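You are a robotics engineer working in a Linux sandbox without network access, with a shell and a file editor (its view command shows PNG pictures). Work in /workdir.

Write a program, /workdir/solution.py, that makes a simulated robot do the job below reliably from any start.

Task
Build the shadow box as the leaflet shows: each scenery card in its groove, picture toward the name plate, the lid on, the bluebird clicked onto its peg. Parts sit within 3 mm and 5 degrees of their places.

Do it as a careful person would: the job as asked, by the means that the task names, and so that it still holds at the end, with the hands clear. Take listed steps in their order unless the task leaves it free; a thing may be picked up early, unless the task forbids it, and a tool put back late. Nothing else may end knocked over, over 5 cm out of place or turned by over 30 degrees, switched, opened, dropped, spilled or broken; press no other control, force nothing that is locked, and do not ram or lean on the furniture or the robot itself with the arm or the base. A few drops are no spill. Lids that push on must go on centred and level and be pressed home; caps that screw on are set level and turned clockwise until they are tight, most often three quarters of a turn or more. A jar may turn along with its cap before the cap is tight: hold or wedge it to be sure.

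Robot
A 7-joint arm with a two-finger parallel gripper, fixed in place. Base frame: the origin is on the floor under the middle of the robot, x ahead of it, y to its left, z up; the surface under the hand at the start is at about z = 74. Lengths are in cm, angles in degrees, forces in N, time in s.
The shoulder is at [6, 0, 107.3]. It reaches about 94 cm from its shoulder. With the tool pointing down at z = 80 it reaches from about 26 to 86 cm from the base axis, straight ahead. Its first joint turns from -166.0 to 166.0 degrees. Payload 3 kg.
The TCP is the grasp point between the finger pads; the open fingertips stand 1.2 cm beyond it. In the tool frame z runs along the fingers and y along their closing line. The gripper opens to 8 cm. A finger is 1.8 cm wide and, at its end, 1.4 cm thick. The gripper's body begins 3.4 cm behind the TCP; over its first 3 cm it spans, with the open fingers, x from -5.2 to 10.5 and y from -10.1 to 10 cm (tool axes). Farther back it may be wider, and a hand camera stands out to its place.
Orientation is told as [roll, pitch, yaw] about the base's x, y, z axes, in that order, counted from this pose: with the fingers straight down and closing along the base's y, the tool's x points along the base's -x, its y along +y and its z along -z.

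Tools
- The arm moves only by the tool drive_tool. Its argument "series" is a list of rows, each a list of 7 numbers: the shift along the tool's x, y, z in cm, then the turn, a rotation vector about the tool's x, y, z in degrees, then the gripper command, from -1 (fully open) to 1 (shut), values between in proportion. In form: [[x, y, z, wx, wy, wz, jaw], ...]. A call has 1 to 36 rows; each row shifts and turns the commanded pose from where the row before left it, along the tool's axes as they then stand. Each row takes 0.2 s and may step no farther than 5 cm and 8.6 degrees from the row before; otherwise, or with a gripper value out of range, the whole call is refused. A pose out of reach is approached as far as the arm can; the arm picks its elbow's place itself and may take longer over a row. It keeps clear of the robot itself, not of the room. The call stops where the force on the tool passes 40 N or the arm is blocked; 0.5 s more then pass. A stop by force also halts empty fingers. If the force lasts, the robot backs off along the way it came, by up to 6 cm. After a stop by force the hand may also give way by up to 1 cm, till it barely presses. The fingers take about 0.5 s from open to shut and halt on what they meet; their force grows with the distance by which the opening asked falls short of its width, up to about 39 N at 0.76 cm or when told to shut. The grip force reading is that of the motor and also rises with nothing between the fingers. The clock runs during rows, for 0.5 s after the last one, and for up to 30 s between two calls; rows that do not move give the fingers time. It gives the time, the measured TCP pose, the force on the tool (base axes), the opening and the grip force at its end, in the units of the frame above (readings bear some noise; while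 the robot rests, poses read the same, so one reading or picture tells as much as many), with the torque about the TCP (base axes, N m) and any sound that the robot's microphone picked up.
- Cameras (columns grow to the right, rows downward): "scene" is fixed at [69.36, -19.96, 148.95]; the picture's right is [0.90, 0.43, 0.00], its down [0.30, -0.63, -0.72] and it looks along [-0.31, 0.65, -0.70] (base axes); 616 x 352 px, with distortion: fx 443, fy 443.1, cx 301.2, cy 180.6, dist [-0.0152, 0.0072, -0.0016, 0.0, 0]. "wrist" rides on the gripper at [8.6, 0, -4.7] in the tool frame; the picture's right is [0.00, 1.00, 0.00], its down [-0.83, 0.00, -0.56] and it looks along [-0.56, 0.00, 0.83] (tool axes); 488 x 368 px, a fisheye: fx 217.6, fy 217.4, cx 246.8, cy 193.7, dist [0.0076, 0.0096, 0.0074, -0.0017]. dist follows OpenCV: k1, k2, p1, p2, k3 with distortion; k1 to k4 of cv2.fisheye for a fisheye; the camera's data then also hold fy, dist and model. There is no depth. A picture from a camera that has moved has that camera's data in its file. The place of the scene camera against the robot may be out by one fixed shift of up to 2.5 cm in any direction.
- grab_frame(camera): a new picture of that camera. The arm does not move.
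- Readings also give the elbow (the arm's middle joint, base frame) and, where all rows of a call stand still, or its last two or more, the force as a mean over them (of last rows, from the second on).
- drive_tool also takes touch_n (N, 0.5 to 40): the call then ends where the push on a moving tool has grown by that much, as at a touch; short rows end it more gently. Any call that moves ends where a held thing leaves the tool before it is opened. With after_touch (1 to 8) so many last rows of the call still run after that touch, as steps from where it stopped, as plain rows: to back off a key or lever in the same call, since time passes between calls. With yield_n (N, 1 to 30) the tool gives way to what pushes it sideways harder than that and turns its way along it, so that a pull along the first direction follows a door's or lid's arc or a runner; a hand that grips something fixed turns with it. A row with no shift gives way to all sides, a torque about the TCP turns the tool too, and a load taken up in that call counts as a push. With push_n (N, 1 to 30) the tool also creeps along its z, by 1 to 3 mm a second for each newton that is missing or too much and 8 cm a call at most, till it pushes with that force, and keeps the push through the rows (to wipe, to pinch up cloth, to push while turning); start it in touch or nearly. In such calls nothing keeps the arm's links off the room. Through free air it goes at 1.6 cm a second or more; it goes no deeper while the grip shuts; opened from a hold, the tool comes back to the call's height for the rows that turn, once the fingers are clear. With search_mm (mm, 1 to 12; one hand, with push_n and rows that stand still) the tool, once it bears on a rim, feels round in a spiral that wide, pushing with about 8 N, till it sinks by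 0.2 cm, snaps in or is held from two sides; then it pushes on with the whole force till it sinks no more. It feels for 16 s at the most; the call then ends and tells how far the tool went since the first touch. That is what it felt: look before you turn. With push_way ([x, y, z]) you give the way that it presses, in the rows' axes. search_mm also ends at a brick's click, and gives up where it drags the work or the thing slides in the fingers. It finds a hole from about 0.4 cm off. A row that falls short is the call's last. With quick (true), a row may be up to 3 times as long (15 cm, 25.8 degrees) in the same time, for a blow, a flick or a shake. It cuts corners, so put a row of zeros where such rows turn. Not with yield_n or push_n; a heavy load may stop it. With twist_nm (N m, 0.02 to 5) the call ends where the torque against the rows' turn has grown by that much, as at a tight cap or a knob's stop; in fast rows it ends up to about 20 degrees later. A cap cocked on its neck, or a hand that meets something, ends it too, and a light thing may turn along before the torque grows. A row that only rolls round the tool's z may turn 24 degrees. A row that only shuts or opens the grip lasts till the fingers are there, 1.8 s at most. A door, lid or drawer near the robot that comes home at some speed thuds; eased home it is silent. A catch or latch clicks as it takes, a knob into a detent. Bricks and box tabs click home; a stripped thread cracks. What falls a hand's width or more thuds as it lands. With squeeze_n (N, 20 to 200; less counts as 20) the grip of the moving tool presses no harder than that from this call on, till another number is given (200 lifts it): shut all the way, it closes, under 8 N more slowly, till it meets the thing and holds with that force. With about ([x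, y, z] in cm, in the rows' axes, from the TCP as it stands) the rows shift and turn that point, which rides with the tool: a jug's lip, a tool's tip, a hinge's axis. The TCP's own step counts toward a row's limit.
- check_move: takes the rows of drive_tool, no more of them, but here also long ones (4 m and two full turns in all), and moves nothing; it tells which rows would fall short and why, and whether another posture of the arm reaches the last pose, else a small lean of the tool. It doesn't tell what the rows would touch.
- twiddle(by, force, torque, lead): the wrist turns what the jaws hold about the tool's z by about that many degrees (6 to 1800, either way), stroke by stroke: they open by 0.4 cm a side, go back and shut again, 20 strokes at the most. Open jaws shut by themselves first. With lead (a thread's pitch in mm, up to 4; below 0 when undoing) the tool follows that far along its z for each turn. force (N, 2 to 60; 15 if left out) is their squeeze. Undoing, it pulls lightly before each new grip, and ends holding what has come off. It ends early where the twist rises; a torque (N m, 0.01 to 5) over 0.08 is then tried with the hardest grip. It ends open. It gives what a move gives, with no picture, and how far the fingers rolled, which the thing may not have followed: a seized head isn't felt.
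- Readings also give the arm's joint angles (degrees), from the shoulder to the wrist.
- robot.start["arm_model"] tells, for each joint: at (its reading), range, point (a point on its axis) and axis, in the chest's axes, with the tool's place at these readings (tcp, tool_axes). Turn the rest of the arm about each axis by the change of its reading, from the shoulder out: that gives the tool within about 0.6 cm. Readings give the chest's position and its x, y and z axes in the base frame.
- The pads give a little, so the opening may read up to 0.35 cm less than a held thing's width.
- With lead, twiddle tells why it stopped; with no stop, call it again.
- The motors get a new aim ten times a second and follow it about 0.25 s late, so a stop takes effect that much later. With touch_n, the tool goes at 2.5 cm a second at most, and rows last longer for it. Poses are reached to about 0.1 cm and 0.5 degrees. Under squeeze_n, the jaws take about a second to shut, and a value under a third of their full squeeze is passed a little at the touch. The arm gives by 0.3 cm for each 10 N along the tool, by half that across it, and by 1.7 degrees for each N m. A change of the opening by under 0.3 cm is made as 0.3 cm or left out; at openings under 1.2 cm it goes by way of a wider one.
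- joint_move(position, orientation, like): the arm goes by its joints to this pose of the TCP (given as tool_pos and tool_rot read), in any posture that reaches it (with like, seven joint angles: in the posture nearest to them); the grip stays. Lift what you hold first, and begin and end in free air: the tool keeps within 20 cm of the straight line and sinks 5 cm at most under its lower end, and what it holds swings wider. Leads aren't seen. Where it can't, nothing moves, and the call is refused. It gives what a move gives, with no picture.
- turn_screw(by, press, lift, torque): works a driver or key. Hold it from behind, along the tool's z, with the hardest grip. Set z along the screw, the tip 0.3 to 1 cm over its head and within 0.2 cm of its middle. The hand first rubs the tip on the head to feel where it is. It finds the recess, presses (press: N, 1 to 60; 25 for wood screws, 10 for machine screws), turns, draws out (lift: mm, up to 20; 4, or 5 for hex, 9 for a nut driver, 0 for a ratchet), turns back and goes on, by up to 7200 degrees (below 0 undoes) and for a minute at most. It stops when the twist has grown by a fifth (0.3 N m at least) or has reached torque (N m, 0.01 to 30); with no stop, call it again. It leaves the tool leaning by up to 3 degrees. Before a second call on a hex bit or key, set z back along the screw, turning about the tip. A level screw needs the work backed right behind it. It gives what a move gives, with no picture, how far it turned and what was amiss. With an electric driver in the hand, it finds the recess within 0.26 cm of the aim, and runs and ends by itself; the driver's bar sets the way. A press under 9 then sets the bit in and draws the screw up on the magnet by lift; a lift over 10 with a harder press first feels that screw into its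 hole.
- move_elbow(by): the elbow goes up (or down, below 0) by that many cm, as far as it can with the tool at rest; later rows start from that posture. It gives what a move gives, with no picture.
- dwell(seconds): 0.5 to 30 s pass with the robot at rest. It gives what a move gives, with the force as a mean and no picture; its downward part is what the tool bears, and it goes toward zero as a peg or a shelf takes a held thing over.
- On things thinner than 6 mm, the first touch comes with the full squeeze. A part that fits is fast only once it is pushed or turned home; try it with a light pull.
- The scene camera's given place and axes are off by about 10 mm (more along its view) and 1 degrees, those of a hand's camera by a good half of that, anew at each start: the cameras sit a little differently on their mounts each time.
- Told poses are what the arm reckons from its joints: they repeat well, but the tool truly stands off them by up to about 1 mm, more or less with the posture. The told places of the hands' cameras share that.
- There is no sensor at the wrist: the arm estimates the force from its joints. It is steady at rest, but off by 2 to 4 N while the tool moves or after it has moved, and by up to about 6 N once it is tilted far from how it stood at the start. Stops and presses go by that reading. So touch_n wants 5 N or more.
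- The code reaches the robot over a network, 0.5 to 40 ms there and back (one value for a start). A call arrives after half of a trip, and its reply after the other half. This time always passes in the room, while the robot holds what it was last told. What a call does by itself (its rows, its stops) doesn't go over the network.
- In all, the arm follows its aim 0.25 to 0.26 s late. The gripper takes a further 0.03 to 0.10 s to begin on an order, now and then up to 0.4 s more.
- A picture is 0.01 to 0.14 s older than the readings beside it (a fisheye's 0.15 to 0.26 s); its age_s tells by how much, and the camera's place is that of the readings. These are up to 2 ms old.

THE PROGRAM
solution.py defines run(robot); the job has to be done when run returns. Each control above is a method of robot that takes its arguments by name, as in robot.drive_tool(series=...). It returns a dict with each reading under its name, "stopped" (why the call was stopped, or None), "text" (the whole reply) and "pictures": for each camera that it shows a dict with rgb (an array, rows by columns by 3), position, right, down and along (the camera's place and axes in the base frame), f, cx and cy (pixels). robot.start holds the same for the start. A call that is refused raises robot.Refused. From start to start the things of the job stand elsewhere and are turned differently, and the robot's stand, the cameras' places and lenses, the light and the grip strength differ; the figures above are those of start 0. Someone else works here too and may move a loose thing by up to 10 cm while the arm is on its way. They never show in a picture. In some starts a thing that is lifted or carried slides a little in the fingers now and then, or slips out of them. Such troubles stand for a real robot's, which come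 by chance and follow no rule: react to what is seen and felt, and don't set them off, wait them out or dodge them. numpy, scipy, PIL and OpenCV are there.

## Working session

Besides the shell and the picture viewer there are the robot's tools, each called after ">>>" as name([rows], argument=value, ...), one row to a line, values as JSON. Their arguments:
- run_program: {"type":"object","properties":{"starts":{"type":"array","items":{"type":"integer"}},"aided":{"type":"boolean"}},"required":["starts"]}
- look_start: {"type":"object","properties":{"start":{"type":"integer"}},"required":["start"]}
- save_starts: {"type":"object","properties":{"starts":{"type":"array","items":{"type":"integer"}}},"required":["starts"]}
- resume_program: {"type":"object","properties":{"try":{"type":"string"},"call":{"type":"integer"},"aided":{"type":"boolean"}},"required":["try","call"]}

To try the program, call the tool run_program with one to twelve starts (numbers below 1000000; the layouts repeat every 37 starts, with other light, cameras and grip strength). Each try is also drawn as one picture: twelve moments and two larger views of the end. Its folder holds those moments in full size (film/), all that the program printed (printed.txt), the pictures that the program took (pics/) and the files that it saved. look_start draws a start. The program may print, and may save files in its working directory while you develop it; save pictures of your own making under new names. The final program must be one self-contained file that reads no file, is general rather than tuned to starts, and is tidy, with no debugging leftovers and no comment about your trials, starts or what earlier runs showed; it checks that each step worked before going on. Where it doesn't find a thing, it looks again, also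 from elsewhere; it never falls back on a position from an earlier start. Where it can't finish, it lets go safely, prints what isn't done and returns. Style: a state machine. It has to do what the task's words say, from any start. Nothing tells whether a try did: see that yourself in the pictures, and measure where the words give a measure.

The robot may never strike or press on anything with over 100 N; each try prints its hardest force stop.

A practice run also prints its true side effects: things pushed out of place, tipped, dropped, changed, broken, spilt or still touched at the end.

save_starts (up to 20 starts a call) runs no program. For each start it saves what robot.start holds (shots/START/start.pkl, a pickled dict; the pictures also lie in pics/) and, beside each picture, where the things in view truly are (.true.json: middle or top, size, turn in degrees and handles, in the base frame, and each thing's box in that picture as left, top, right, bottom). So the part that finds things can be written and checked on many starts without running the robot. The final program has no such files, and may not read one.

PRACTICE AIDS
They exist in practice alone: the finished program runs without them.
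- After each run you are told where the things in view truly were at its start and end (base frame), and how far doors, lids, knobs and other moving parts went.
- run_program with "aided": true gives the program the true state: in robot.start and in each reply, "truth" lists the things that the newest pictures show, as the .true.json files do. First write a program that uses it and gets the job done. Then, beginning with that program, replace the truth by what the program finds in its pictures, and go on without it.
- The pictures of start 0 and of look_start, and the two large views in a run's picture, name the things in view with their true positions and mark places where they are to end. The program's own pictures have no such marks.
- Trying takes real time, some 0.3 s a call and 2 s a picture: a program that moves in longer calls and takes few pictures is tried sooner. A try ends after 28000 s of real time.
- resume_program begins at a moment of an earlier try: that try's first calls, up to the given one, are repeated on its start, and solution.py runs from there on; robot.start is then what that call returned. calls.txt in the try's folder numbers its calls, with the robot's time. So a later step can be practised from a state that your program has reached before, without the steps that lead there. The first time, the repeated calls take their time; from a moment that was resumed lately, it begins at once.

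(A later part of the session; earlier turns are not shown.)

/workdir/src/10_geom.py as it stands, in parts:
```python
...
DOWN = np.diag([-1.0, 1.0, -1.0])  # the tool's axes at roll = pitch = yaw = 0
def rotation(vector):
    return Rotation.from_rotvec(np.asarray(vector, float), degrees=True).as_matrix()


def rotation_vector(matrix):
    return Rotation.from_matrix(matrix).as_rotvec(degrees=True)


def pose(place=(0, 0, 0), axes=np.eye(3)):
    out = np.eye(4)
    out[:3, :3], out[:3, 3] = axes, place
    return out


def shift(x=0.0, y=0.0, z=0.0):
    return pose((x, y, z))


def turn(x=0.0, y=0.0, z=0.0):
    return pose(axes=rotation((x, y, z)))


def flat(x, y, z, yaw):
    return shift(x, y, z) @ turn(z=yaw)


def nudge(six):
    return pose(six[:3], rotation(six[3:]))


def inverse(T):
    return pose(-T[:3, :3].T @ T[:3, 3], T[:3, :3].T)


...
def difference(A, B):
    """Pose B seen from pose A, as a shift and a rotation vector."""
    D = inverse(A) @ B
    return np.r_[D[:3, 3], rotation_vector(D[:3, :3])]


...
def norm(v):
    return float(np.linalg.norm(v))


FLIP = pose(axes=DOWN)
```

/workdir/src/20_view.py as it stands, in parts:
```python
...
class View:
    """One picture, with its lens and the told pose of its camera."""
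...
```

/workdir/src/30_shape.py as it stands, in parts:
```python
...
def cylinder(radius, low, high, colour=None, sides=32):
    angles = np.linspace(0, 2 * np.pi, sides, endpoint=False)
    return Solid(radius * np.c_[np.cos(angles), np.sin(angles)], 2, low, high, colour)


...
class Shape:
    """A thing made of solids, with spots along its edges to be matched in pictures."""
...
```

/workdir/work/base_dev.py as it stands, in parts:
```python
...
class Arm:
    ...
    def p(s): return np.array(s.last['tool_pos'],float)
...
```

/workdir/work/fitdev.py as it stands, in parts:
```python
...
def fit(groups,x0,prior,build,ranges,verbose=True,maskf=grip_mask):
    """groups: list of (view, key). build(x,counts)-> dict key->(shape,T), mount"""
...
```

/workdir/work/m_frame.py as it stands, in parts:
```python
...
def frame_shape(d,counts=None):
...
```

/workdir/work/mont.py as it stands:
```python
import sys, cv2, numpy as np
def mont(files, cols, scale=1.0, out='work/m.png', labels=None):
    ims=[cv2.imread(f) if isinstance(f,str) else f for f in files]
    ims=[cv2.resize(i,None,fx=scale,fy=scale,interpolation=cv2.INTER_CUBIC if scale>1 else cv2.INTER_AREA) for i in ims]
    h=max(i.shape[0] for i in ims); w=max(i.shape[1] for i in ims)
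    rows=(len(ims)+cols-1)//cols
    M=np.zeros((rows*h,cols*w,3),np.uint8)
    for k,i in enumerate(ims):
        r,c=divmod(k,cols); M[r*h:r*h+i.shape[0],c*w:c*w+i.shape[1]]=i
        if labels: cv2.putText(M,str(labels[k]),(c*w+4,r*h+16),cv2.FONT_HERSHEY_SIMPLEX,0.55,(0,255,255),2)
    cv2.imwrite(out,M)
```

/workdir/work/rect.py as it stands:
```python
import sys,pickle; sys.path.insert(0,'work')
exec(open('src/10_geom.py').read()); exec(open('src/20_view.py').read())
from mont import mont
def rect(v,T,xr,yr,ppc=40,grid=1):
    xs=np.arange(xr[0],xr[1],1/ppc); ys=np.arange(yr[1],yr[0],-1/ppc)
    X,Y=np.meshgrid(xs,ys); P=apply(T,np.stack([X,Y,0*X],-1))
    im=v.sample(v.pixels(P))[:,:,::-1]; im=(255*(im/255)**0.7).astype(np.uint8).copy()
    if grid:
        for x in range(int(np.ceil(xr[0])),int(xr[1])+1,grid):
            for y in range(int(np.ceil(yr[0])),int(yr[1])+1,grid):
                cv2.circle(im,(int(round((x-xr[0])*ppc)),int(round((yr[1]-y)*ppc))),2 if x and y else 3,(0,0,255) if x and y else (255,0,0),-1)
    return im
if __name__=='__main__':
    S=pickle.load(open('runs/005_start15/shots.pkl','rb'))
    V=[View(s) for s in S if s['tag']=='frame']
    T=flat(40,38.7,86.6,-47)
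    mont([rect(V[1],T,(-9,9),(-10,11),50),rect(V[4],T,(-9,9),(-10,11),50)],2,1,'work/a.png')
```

View /workdir/work/a.png

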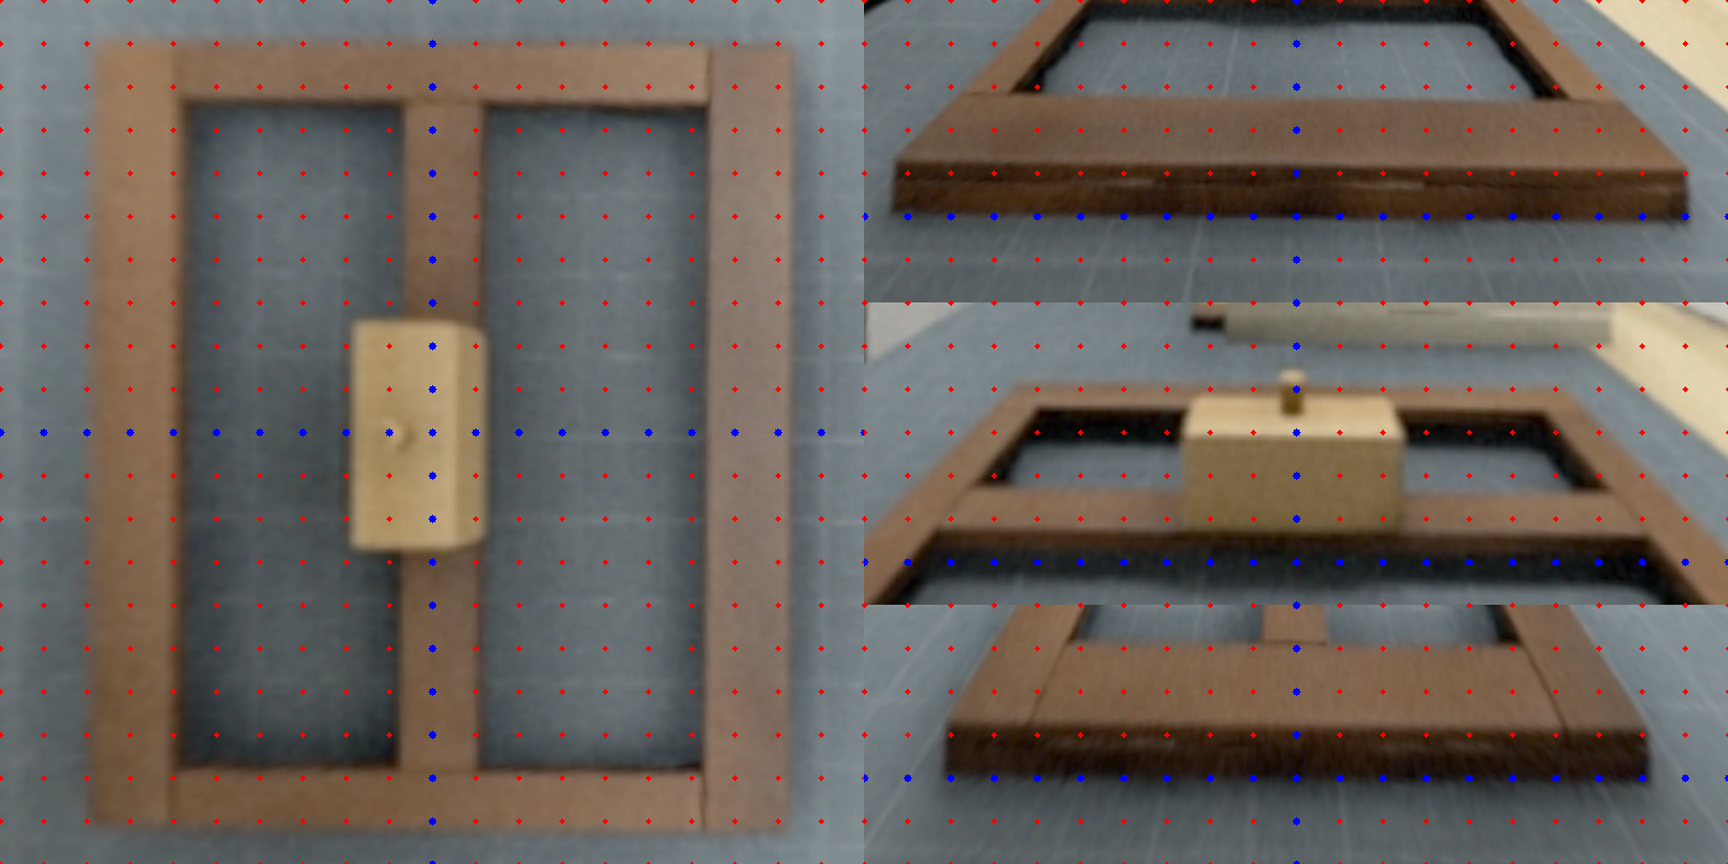

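```bash
cd /workdir; cat > work/m_lid.py <<'E'
exec(open('work/fitdev.py').read())
CREAM,WOOD,DARK,BRASS=(205,200,180),(195,155,100),(105,70,52),(200,180,95)
D=dict(X=8.2,Y=9.2,xi=6.2,yi=7.8,z0=0.8,z1=1.2,bar=0.9,bx=1.1,by=2.4,bz=3.4,pr=0.25,pz=4.4)
def lid_shape(d,counts=None):
    X,Y=d['X'],d['Y']; z=(d['z0'],d['z1'])
    S=[box((-d['bar'],d['bar']),(-d['yi'],d['yi']),z,DARK),box((-d['bx'],d['bx']),(-d['by'],d['by']),(d['z1'],d['bz']),WOOD),cylinder(d['pr'],d['bz'],d['pz'],WOOD,12)]
    for s in (-1,1):
        S+=[box((s*d['xi'],s*X),(-Y,Y),z,DARK),box((-d['xi'],d['xi']),(s*d['yi'],s*Y),z,DARK),box((s*(X-.4),s*X),(-Y,Y),(0,z[0]),DARK),box((.4-X,X-.4),(s*(Y-.4),s*Y),(0,z[0]),DARK)]
    return Shape(S,0.25,counts=counts,keep=lambda p:p[:,2]>1.0)
if __name__=='__main__':
    np.set_printoptions(suppress=True)
    V=[View(s) for s in pickle.load(open('runs/006_start35/shots.pkl','rb')) if s['tag']=='lid']
    T0=flat(57.8,18.3,74.9,-45); mount=nudge([0.221,0.364,-0.644,0.015,-0.145,0.707]); n=len(V)
    sh=lid_shape(D)
    x,sd,obs,e=fit([(v,0) for v in V],np.zeros(4),[1]*4,lambda x,c:({0:(sh,T0@flat(*x))},mount),[4,3,2,2]); print(x.round(3)); T1=T0@flat(*x)
    K=[k for k in D if k not in('X','z1','z0')]
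    def b1(x,c):
        s=lid_shape({**D,**dict(zip(K,x[6*n:]))},c and c[0]); return {i:(s,T1@nudge(x[6*i:6*i+6])) for i in range(n)},mount
    y,sd,obs,e=fit([(v,i) for i,v in enumerate(V)],np.r_[np.zeros(6*n),[D[k] for k in K]],[1]*6*n+[0.3]*len(K),b1,[3,3,2,2,1.5])
    print(y[:6*n].reshape(-1,6).round(2)); print({k:round(float(a),3) for k,a,s in zip(K,y[6*n:],sd[6*n:])})
E
python3 work/m_lid.py
cat > work/r2.py <<'E'
exec(open('work/rect.py').read().split("if __name__")[0])
S=pickle.load(open('runs/006_start35/shots.pkl','rb'))
M=nudge([0.221,0.364,-0.644,0.015,-0.145,0.707])
def vs(t):
    V=[View(s) for s in S if s['tag']==t]
    for v in V: v.mount=M
    return V
if __name__=='__main__':
    V=vs('bird'); 
    # bird axes: x beak, z up; lying: turned 99 deg about its x
    T=flat(63.6,-1.3,75.85,41)@turn(x=99)
    mont([rect(V[i],T@shift(y=0.7)@turn(x=90),(-3,3),(-2.5,2.5),100) for i in (0,2,3,5,6,7)],3,1,'work/a.png')
E
python3 work/r2.py
```

```text
r 4 n 4022 med 0.361 in.5 0.63
r 3 n 4014 med 0.369 in.5 0.65
r 2 n 4011 med 0.367 in.5 0.66
r 2 n 4011 med 0.369 in.5 0.65
[ 0.097 -0.096  0.021 -0.513]
r 3 n 4014 med 0.195 in.5 0.88
r 3 n 4054 med 0.193 in.5 0.89
r 2 n 4056 med 0.19 in.5 0.89
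r 2 n 4059 med 0.188 in.5 0.89
r 1.5 n 4052 med 0.185 in.5 0.89
[[ 0.    0.02 -0.05  0.01  0.08  0.06]
 [-0.04 -0.03 -0.05 -0.34 -0.09  0.23]
 [-0.04 -0.03 -0.   -0.41 -0.03  0.28]
 [ 0.03  0.06 -0.05 -0.09 -0.16  0.08]
 [-0.05  0.1  -0.09 -0.18  0.29  0.25]
 [-0.01  0.06 -0.09 -0.09  0.04  0.07]]
{'Y': 9.193, 'xi': 6.246, 'yi': 7.845, 'bar': 0.881, 'bx': 1.082, 'by': 2.382, 'bz': 3.386, 'pr': 0.284, 'pz': 4.276}
```

View /workdir/work/a.png

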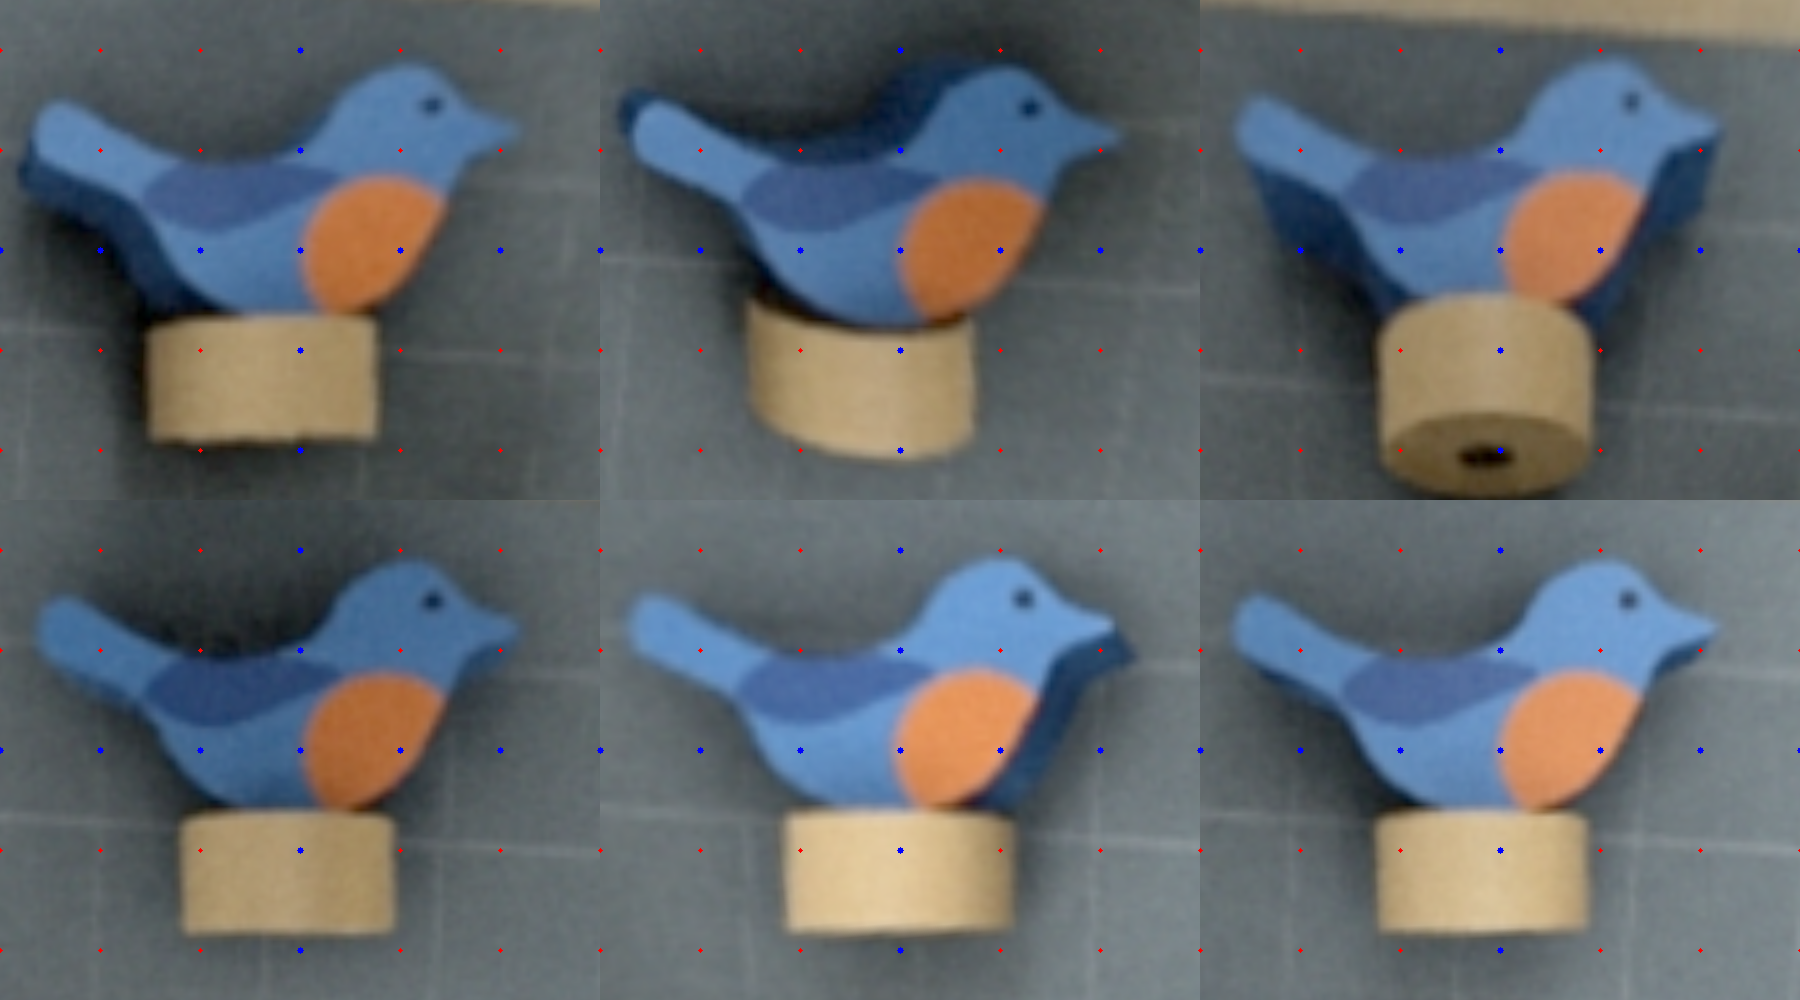

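```bash
cd /workdir
cat > work/arm_dev.py <<'E'
import pickle
class Arm:
    def __init__(s,robot):
        s.r=robot; s.last=robot.start; s.jaw=-1.; s.shots=[]; s.aim=s.tool
    @property
    def tool(s): return pose(s.last['tool_pos'],Rotation.from_euler('xyz',s.last['tool_rot'],degrees=True).as_matrix()@DOWN)
    def rows(s,A,B,step,swing):
        d=B[:3,3]-A[:3,3]; rv=rotation_vector(A[:3,:3].T@B[:3,:3])
        n=int(max(1,np.ceil(norm(d)/step),np.ceil(norm(rv)/swing))); out=[]
        for i in range(n): out.append([float(v) for v in (*((A[:3,:3]@rotation(rv*i/n)).T@d/n),*(rv/n),s.jaw)])
        return out
    def still(s,n): return [[0,0,0,0,0,0,s.jaw]]*n
    def go(s,*Ts,step=3.,swing=7.,rest=2,**k):
        rows=[]
        for T in Ts: rows+=s.rows(s.aim,T,step,swing); s.aim=T
        rows+=s.still(rest)
        for i in range(0,len(rows),36):
            s.last=s.r.drive_tool(series=rows[i:i+36],**k)
            if s.last['stopped']: s.aim=s.tool; return s.last['stopped']
        e=difference(s.aim,s.tool)
        if not k and (norm(e[:3])>0.25 or norm(e[3:])>0.8): print('resync',e.round(2)); s.aim=s.tool
    def grip(s,w,n=4,**k):
        s.jaw=float(1-w/4); s.last=s.r.drive_tool(series=s.still(n),**k)
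    def shot(s,tag,cam='wrist'):
        r=s.r.grab_frame(camera=cam)
        d=dict(r['pictures'][cam]); d['tag']=tag; d['reading']={k:v for k,v in s.last.items() if k not in('pictures','truth')}; d['truth']=r.get('truth'); d['aim']=s.aim
        s.shots.append(d); return d
    def show(s,t):
        r=s.last; print(t,r['tool_pos'],'err',difference(s.aim,s.tool).round(2),'F',r['contact_force'],'w',r['width'],r['grasp_force'],r['stopped'],r['time_s'])
    def save(s): pickle.dump(s.shots,open('shots.pkl','wb'))
def truth(r): return {t['name']:t for t in r['truth']}
np.set_printoptions(suppress=True,linewidth=200)
E
cat > work/ex3.py <<'E'
def run(robot):
    a=Arm(robot); B=flat(27.8,52.4,74.0,-45)
    a.grip(2.2)
    a.go(shift(z=8)@a.aim)
    # show the hand to the scene camera
    cam=np.array(robot.start['pictures']['scene']['position']); al=np.array(robot.start['pictures']['scene']['along'])
    P=cam+al*48; print(P)
    a.go(pose(P,DOWN))
    for k,(yaw,roll) in enumerate([(90,0),(90,45),(-90,-45)]):
        a.go(pose(P)@turn(z=yaw)@turn(x=roll)@FLIP); a.show('pose'); a.shot('hand','scene')
        a.go(pose(P)@turn(z=yaw)@FLIP)
    a.go(pose(P,DOWN))
    for yaw,tilts in ((90,(0,-15,-22,-30,-40)),(-90,(-30,-40,-50,-60,-70))):
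        S=B@shift(54,-3,0)@turn(z=yaw)
        a.go(S@shift(z=32)@FLIP)
        for t in tilts:
            R=turn(y=t if yaw==90 else -t)@FLIP
            a.go(S@shift(z=9)@R); a.go(S@shift(z=-1)@R,step=0.25,rest=0,touch_n=7)
            a.show('yaw %d tilt %d'%(yaw,t)); a.shot('probe','scene')
            a.go(S@shift(z=9)@R); a.show('   back')
        a.go(S@shift(z=20)@FLIP)
    a.save()
E
cat src/10_geom.py work/arm_dev.py work/ex3.py > solution.py
```

```text
(no output)
```

>>> run_program(starts=[9])

```text
start 9: the program ran to its end; ended at 144 s after 59 calls; force stops 0; side effects: none; picture: runs/007_start9/film.png
truly, at the start (base frame, cm): shadow box frame middle [28.1, 52.7, 80.7], turned -45.0 degrees; blue scenery card middle [10.9, 84.2, 79.9], turned -45.0 degrees; purple scenery card middle [12.2, 63.0, 79.9], turned -45.0 degrees; teal scenery card middle [0.9, 74.3, 79.9], turned -45.0 degrees; green scenery card middle [22.1, 72.8, 79.9], turned -45.0 degrees; brown scenery card middle [7.1, 57.9, 79.9], turned -45.0 degrees; yellow scenery card middle [5.9, 79.3, 79.9], turned -45.0 degrees; red scenery card middle [17.0, 67.8, 79.9], turned -45.0 degrees; shadow box lid middle [43.9, 38.8, 77.1], turned -45.0 degrees; wooden bluebird middle [28.2, 28.9, 75.6], turned -73.0 degrees; shadow box project board middle [27.7, 52.3, 75.2], turned -45.0 degrees; shadow box leaflet middle [54.9, 67.7, 87.3], turned -50.0 degrees
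truly, at the end (base frame, cm): shadow box frame middle [28.1, 52.7, 80.7], turned -45.0 degrees; blue scenery card middle [10.9, 84.2, 79.9], turned -45.0 degrees; purple scenery card middle [12.2, 63.0, 79.9], turned -45.0 degrees; teal scenery card middle [0.9, 74.3, 79.9], turned -45.0 degrees; green scenery card middle [22.1, 72.8, 79.9], turned -45.0 degrees; brown scenery card middle [7.1, 57.9, 79.9], turned -45.0 degrees; yellow scenery card middle [5.9, 79.3, 79.9], turned -45.0 degrees; red scenery card middle [17.0, 67.8, 79.9], turned -45.0 degrees; shadow box lid middle [43.9, 38.8, 77.1], turned -45.0 degrees; wooden bluebird middle [28.2, 28.9, 75.6], turned -73.0 degrees; yellow stamped t-shirt middle [86.5, 4.0, 77.0], its own corners (two of the hem, then the upper outer ends) [[83.2, 2.3, 74.2], [79.7, 7.1, 74.2], [81.1, 3.1, 76.3], [88.9, 6.4, 74.1]], the middle of its top edge [84.3, 10.8, 74.2], 21% lying open
2.16, 75.48] err [0. 0. 0. 0. 0. 0.] F [0.7, -1.1, 0.8] w 2.21 0.1 stopped in row 32: the force on the tool changed by as much as was asked; the commanded pose now lies on the row's line, as far along as the tool got 72.8
   back [63.84, 12.1, 82.99] err [ 0.02  0.02  0.   -0.    0.2  -0.  ] F [-0.1, -0.8, -1.0] w 2.21 0.0 None 74.3
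yaw 90 tilt -40 [63.84, 12.09, 76.26] err [0. 0. 0. 0. 0. 0.] F [-0.7, -0.9, 0.8] w 2.21 0.0 stopped in row 29: the force on the tool changed by as much as was asked; the commanded pose now lies on the row's line, as far along as the tool got 82.1
   back [63.83, 11.98, 82.99] err [ 0.09 -0.06 -0.06 -0.14 -0.7   0.07] F [-1.3, -1.2, -1.4] w 2.21 0.1 None 83.6
resync [ 0.15 -0.07  0.01 -0.4  -0.8  -0.  ]
yaw -90 tilt -30 [63.95, 12.16, 75.5] err [0. 0. 0. 0. 0. 0.] F [-0.3, -0.7, 0.5] w 2.21 0.1 stopped in row 32: the force on the tool changed by as much as was asked; the commanded pose now lies on the row's line, as far along as the tool got 102.1
   back [63.79, 12.05, 82.97] err [-0.09 -0.02 -0.02 -0.25  0.1   0.26] F [0.2, -0.3, -0.7] w 2.21 0.1 None 103.7
yaw -90 tilt -40 [63.87, 12.05, 75.5] err [0. 0. 0. 0. 0. 0.] F [1.0, -1.3, 0.6] w 2.21 0.0 stopped in row 33: the force on the tool changed by as much as was asked; the commanded pose now lies on the row's line, as far along as the tool got 112.1
   back [63.78, 12.11, 83.0] err [-0.04 -0.07 -0.03 -0.11  0.2  -0.23] F [0.6, -0.4, -1.2] w 2.21 0.1 None 113.7
yaw -90 tilt -50 [63.78, 12.11, 75.47] err [0. 0. 0. 0. 0. 0.] F [-0.8, -0.5, 1.2] w 2.21 0.0 stopped in row 32: the force on the tool changed by as much as was asked; the commanded pose now lies on the row's line, as far along as the tool got 122.0
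   back [63.91, 12.12, 83.02] err [ 0.05  0.02  0.03  0.13 -0.1  -0.19] F [0.3, -1.2, -1.1] w 2.21 0.1 None 123.6
yaw -90 tilt -60 [64.13, 12.03, 76.26] err [0. 0. 0. 0. 0. 0.] F [-1.5, -0.6, 1.7] w 2.21 0.0 stopped in row 4: the force on the tool changed by as much as was asked; the commanded pose now lies on the row's line, as far along as the tool got 131.9
   back [63.87, 12.09, 83.05] err [ 0.04  0.01 -0.02  0.    0.   -0.  ] F [0.1, -0.7, -1.4] w 2.21 0.1 None 133.5
resync [ 0.03  0.26  0.03  0.72 -5.1   0.16]
yaw -90 tilt -70 [64.13, 11.72, 79.21] err [ 5.81  0.45 -2.2   1.48 -3.39  0.48] F [-1.8, -1.4, 0.8] w 2.21 0.1 None 138.9
resync [ 6.    0.42 -1.64  1.38 -3.39  0.48]
   back [64.52, 12.16, 89.2] err [0. 0. 0. 0. 0. 0.] F [-0.7, 0.5, 0.1] w 2.21 0.1 None 140.7
```

```bash
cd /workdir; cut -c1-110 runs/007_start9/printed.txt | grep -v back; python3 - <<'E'
import pickle,sys
sys.path.insert(0,'work')
from mont import mont
S=pickle.load(open('runs/007_start9/shots.pkl','rb'))
mont([s['rgb'][:,:,::-1] for s in S[:3]]+[S[-2]['rgb'][:,:,::-1]],2,1.5,'work/a.png')
E
```

```text
[  8.3008  53.3736 126.8204]
pose [8.29, 53.35, 126.83] err [ 0.02  0.01 -0.01 -0.2   0.2   0.1 ] F [0.7, -1.1, 0.1] w 2.21 0.0 None 10.6
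pose [8.28, 53.34, 126.84] err [ 0.03  0.03  0.    0.2   0.21 -0.07] F [-1.1, -1.7, -1.0] w 2.21 0.0 None 14.1
resync [ -0.01  -0.09   0.02   0.11 -10.84 -26.35]
pose [8.22, 53.36, 126.87] err [0. 0. 0. 0. 0. 0.] F [-2.1, -2.3, -0.4] w 2.21 0.1 None 22.5
resync [ -0.04  -0.     0.14  41.41  -0.1  -27.55]
yaw 90 tilt 0 [64.08, 12.21, 75.2] err [0. 0. 0. 0. 0. 0.] F [0.5, -1.2, 1.7] w 2.21 0.0 stopped in row 34: th
yaw 90 tilt -15 [63.92, 12.26, 75.36] err [0. 0. 0. 0. 0. 0.] F [-0.3, -2.4, 2.6] w 2.21 0.1 stopped in row 33
yaw 90 tilt -22 [63.91, 12.17, 75.45] err [0. 0. 0. 0. 0. 0.] F [0.9, -1.3, 1.4] w 2.21 0.3 stopped in row 33:
yaw 90 tilt -30 [64.0, 12.16, 75.48] err [0. 0. 0. 0. 0. 0.] F [0.7, -1.1, 0.8] w 2.21 0.1 stopped in row 32: 
yaw 90 tilt -40 [63.84, 12.09, 76.26] err [0. 0. 0. 0. 0. 0.] F [-0.7, -0.9, 0.8] w 2.21 0.0 stopped in row 29
resync [ 0.15 -0.07  0.01 -0.4  -0.8  -0.  ]
yaw -90 tilt -30 [63.95, 12.16, 75.5] err [0. 0. 0. 0. 0. 0.] F [-0.3, -0.7, 0.5] w 2.21 0.1 stopped in row 32
yaw -90 tilt -40 [63.87, 12.05, 75.5] err [0. 0. 0. 0. 0. 0.] F [1.0, -1.3, 0.6] w 2.21 0.0 stopped in row 33:
yaw -90 tilt -50 [63.78, 12.11, 75.47] err [0. 0. 0. 0. 0. 0.] F [-0.8, -0.5, 1.2] w 2.21 0.0 stopped in row 3
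yaw -90 tilt -60 [64.13, 12.03, 76.26] err [0. 0. 0. 0. 0. 0.] F [-1.5, -0.6, 1.7] w 2.21 0.0 stopped in row 4
resync [ 0.03  0.26  0.03  0.72 -5.1   0.16]
yaw -90 tilt -70 [64.13, 11.72, 79.21] err [ 5.81  0.45 -2.2   1.48 -3.39  0.48] F [-1.8, -1.4, 0.8] w 2.21 0.
resync [ 6.    0.42 -1.64  1.38 -3.39  0.48]
```

View /workdir/work/a.png

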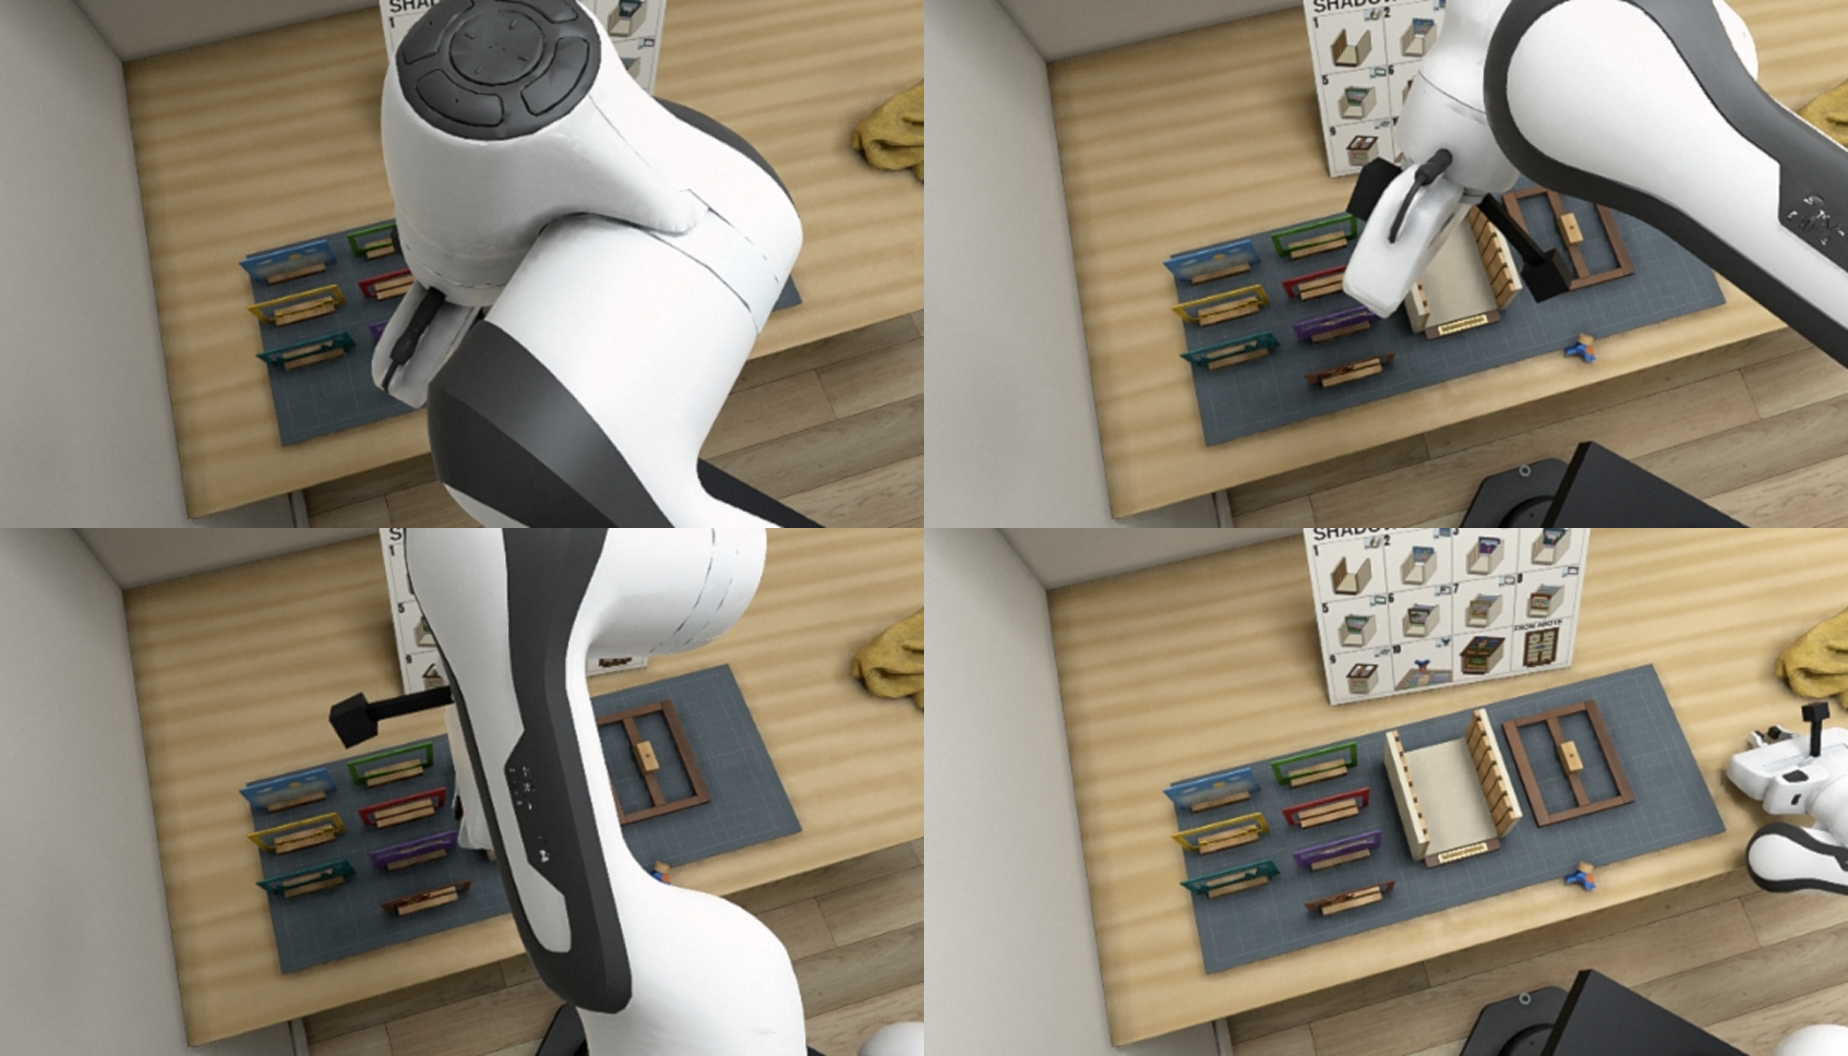

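```bash
cd /workdir
cat > work/m_noise.py <<'E'
exec(open('work/m_frame.py').read().split("if __name__")[0].replace('ph=1.5','ph=1.2'))
np.set_printoptions(suppress=True)
S=pickle.load(open('runs/006_start35/shots.pkl','rb'))
tool=lambda r: pose(r['tool_pos'],Rotation.from_euler('xyz',r['tool_rot'],degrees=True).as_matrix()@DOWN)
N0=pose((8.56,0,-4.76),turn(y=-34.2)[:3,:3]@turn(z=90)[:3,:3])
d=np.array([difference(N0,inverse(tool(s['reading']))@View(s).told) for s in S[6:]]); print(d.mean(0).round(3),d.std(0).round(3))
N=N0@nudge(d.mean(0)); print(N.round(3))
S=[s for s in S if s['tag']=='frame'][2:]; sh=frame_shape(D); T0=flat(44.1,38.8,74.9,-45)@shift(y=0.9)
for w in (0,0.5,1):
    V=[View(s) for s in S]
    for v,s in zip(V,S): v.told=v.told@nudge(w*difference(v.told,tool(s['reading'])@N))
    x,sd,obs,e=fit([(v,'f') for v in V],[0.139,-0.018,-0.025,0.109,0.221,0.364,-0.644,0.015,-0.145,0.707],[1,1,1,2,.6,.6,.6,.6,.6,.6],lambda x,c:({'f':(sh,T0@flat(*x[:4]))},nudge(x[4:10])),[2,2,2],False)
    print(w,np.median(np.abs(e)).round(3),x.round(3),sd.round(3))
E
python3 work/m_noise.py
cat > work/r3.py <<'E'
exec(open('work/r2.py').read().split("if __name__")[0])
V=vs('card'); B=flat(41.6,31.7,74.9,-45)
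f=lambda v,x,y: rect(v,B@shift(x,y,0)@turn(x=90),(-7.5,7.5),(-1,11),40)
mont([f(V[3],-18.5,10.5),f(V[4],-18.5,-3.5),f(V[8],-34.5,10.5),rect(V[0],B@shift(-18.5,3.5,1.6),(-7.5,7.5),(-3,9),40),rect(V[5],B@shift(-34.5,3.5,1.6),(-7.5,7.5),(-3,9),40),rect(V[0],B@shift(-18.5,3.5,10),(-7.5,7.5),(-3,9),40)],3,1,'work/a.png')
E
python3 work/r3.py
```

```text
[-0.001  0.008 -0.007 -0.034 -0.007 -0.04 ] [0.025 0.028 0.025 0.054 0.037 0.038]
[[ 0.001 -0.827 -0.563  8.557]
 [ 1.     0.001 -0.    -0.001]
 [ 0.    -0.563  0.827 -4.771]
 [ 0.     0.     0.     1.   ]]
0 0.263 [ 0.138 -0.019 -0.039  0.113  0.22   0.36  -0.635  0.024 -0.144  0.706] [0.006 0.004 0.006 0.055 0.01  0.007 0.005 0.017 0.035 0.047]
0.5 0.265 [ 0.106 -0.022 -0.064  0.161  0.208  0.333 -0.614  0.026 -0.091  0.674] [0.006 0.004 0.006 0.055 0.01  0.007 0.005 0.017 0.035 0.047]
1 0.276 [ 0.074 -0.024 -0.088  0.204  0.198  0.308 -0.594  0.029 -0.046  0.641] [0.006 0.004 0.006 0.055 0.01  0.007 0.005 0.017 0.035 0.047]Traceback (most recent call last):
  File "/workdir/work/r3.py", line 1, in <module>
    exec(open('work/r2.py').read().split("if __name__")[0])
    ~~~~^^^^^^^^^^^^^^^^^^^^^^^^^^^^^^^^^^^^^^^^^^^^^^^^^^^
  File "<string>", line 1
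    exec(open('work/rect.py').read().split("
                                           ^
SyntaxError: unterminated string literal (detected at line 1)
```

View /workdir/work/a.png

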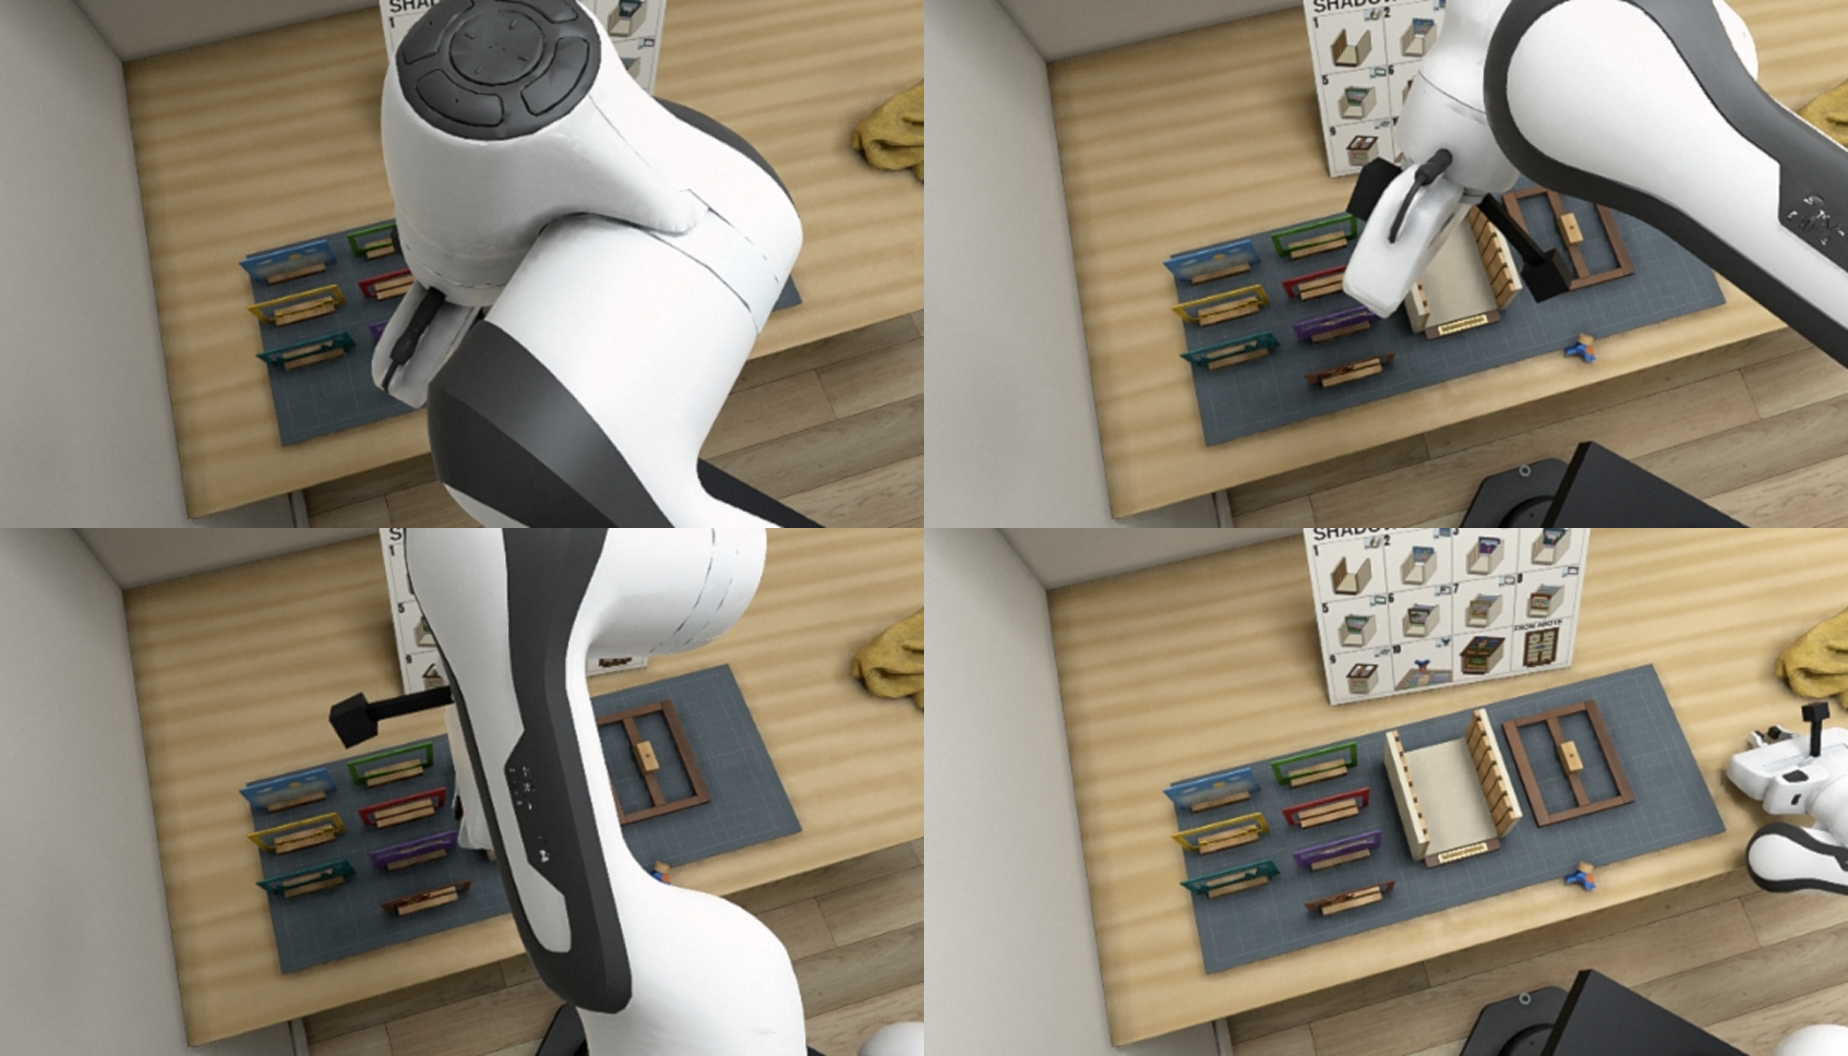

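```bash
cd /workdir; cat > work/r3.py <<'E'
import sys; sys.path.insert(0,'work')
from r2 import *
V=vs('card'); B=flat(41.6,31.7,74.9,-45)
f=lambda v,x,y: rect(v,B@shift(x,y,0)@turn(x=90),(-7.5,7.5),(-1,11),40)
mont([f(V[3],-18.5,10.5),f(V[4],-18.5,-3.5),f(V[8],-34.5,10.5),rect(V[0],B@shift(-18.5,3.5,1.6),(-7.5,7.5),(-3,9),40),rect(V[5],B@shift(-34.5,3.5,1.6),(-7.5,7.5),(-3,9),40),rect(V[0],B@shift(-18.5,3.5,10),(-7.5,7.5),(-3,9),40)],3,1,'work/a.png')
E
python3 work/r3.py
```

```text
(no output)
```

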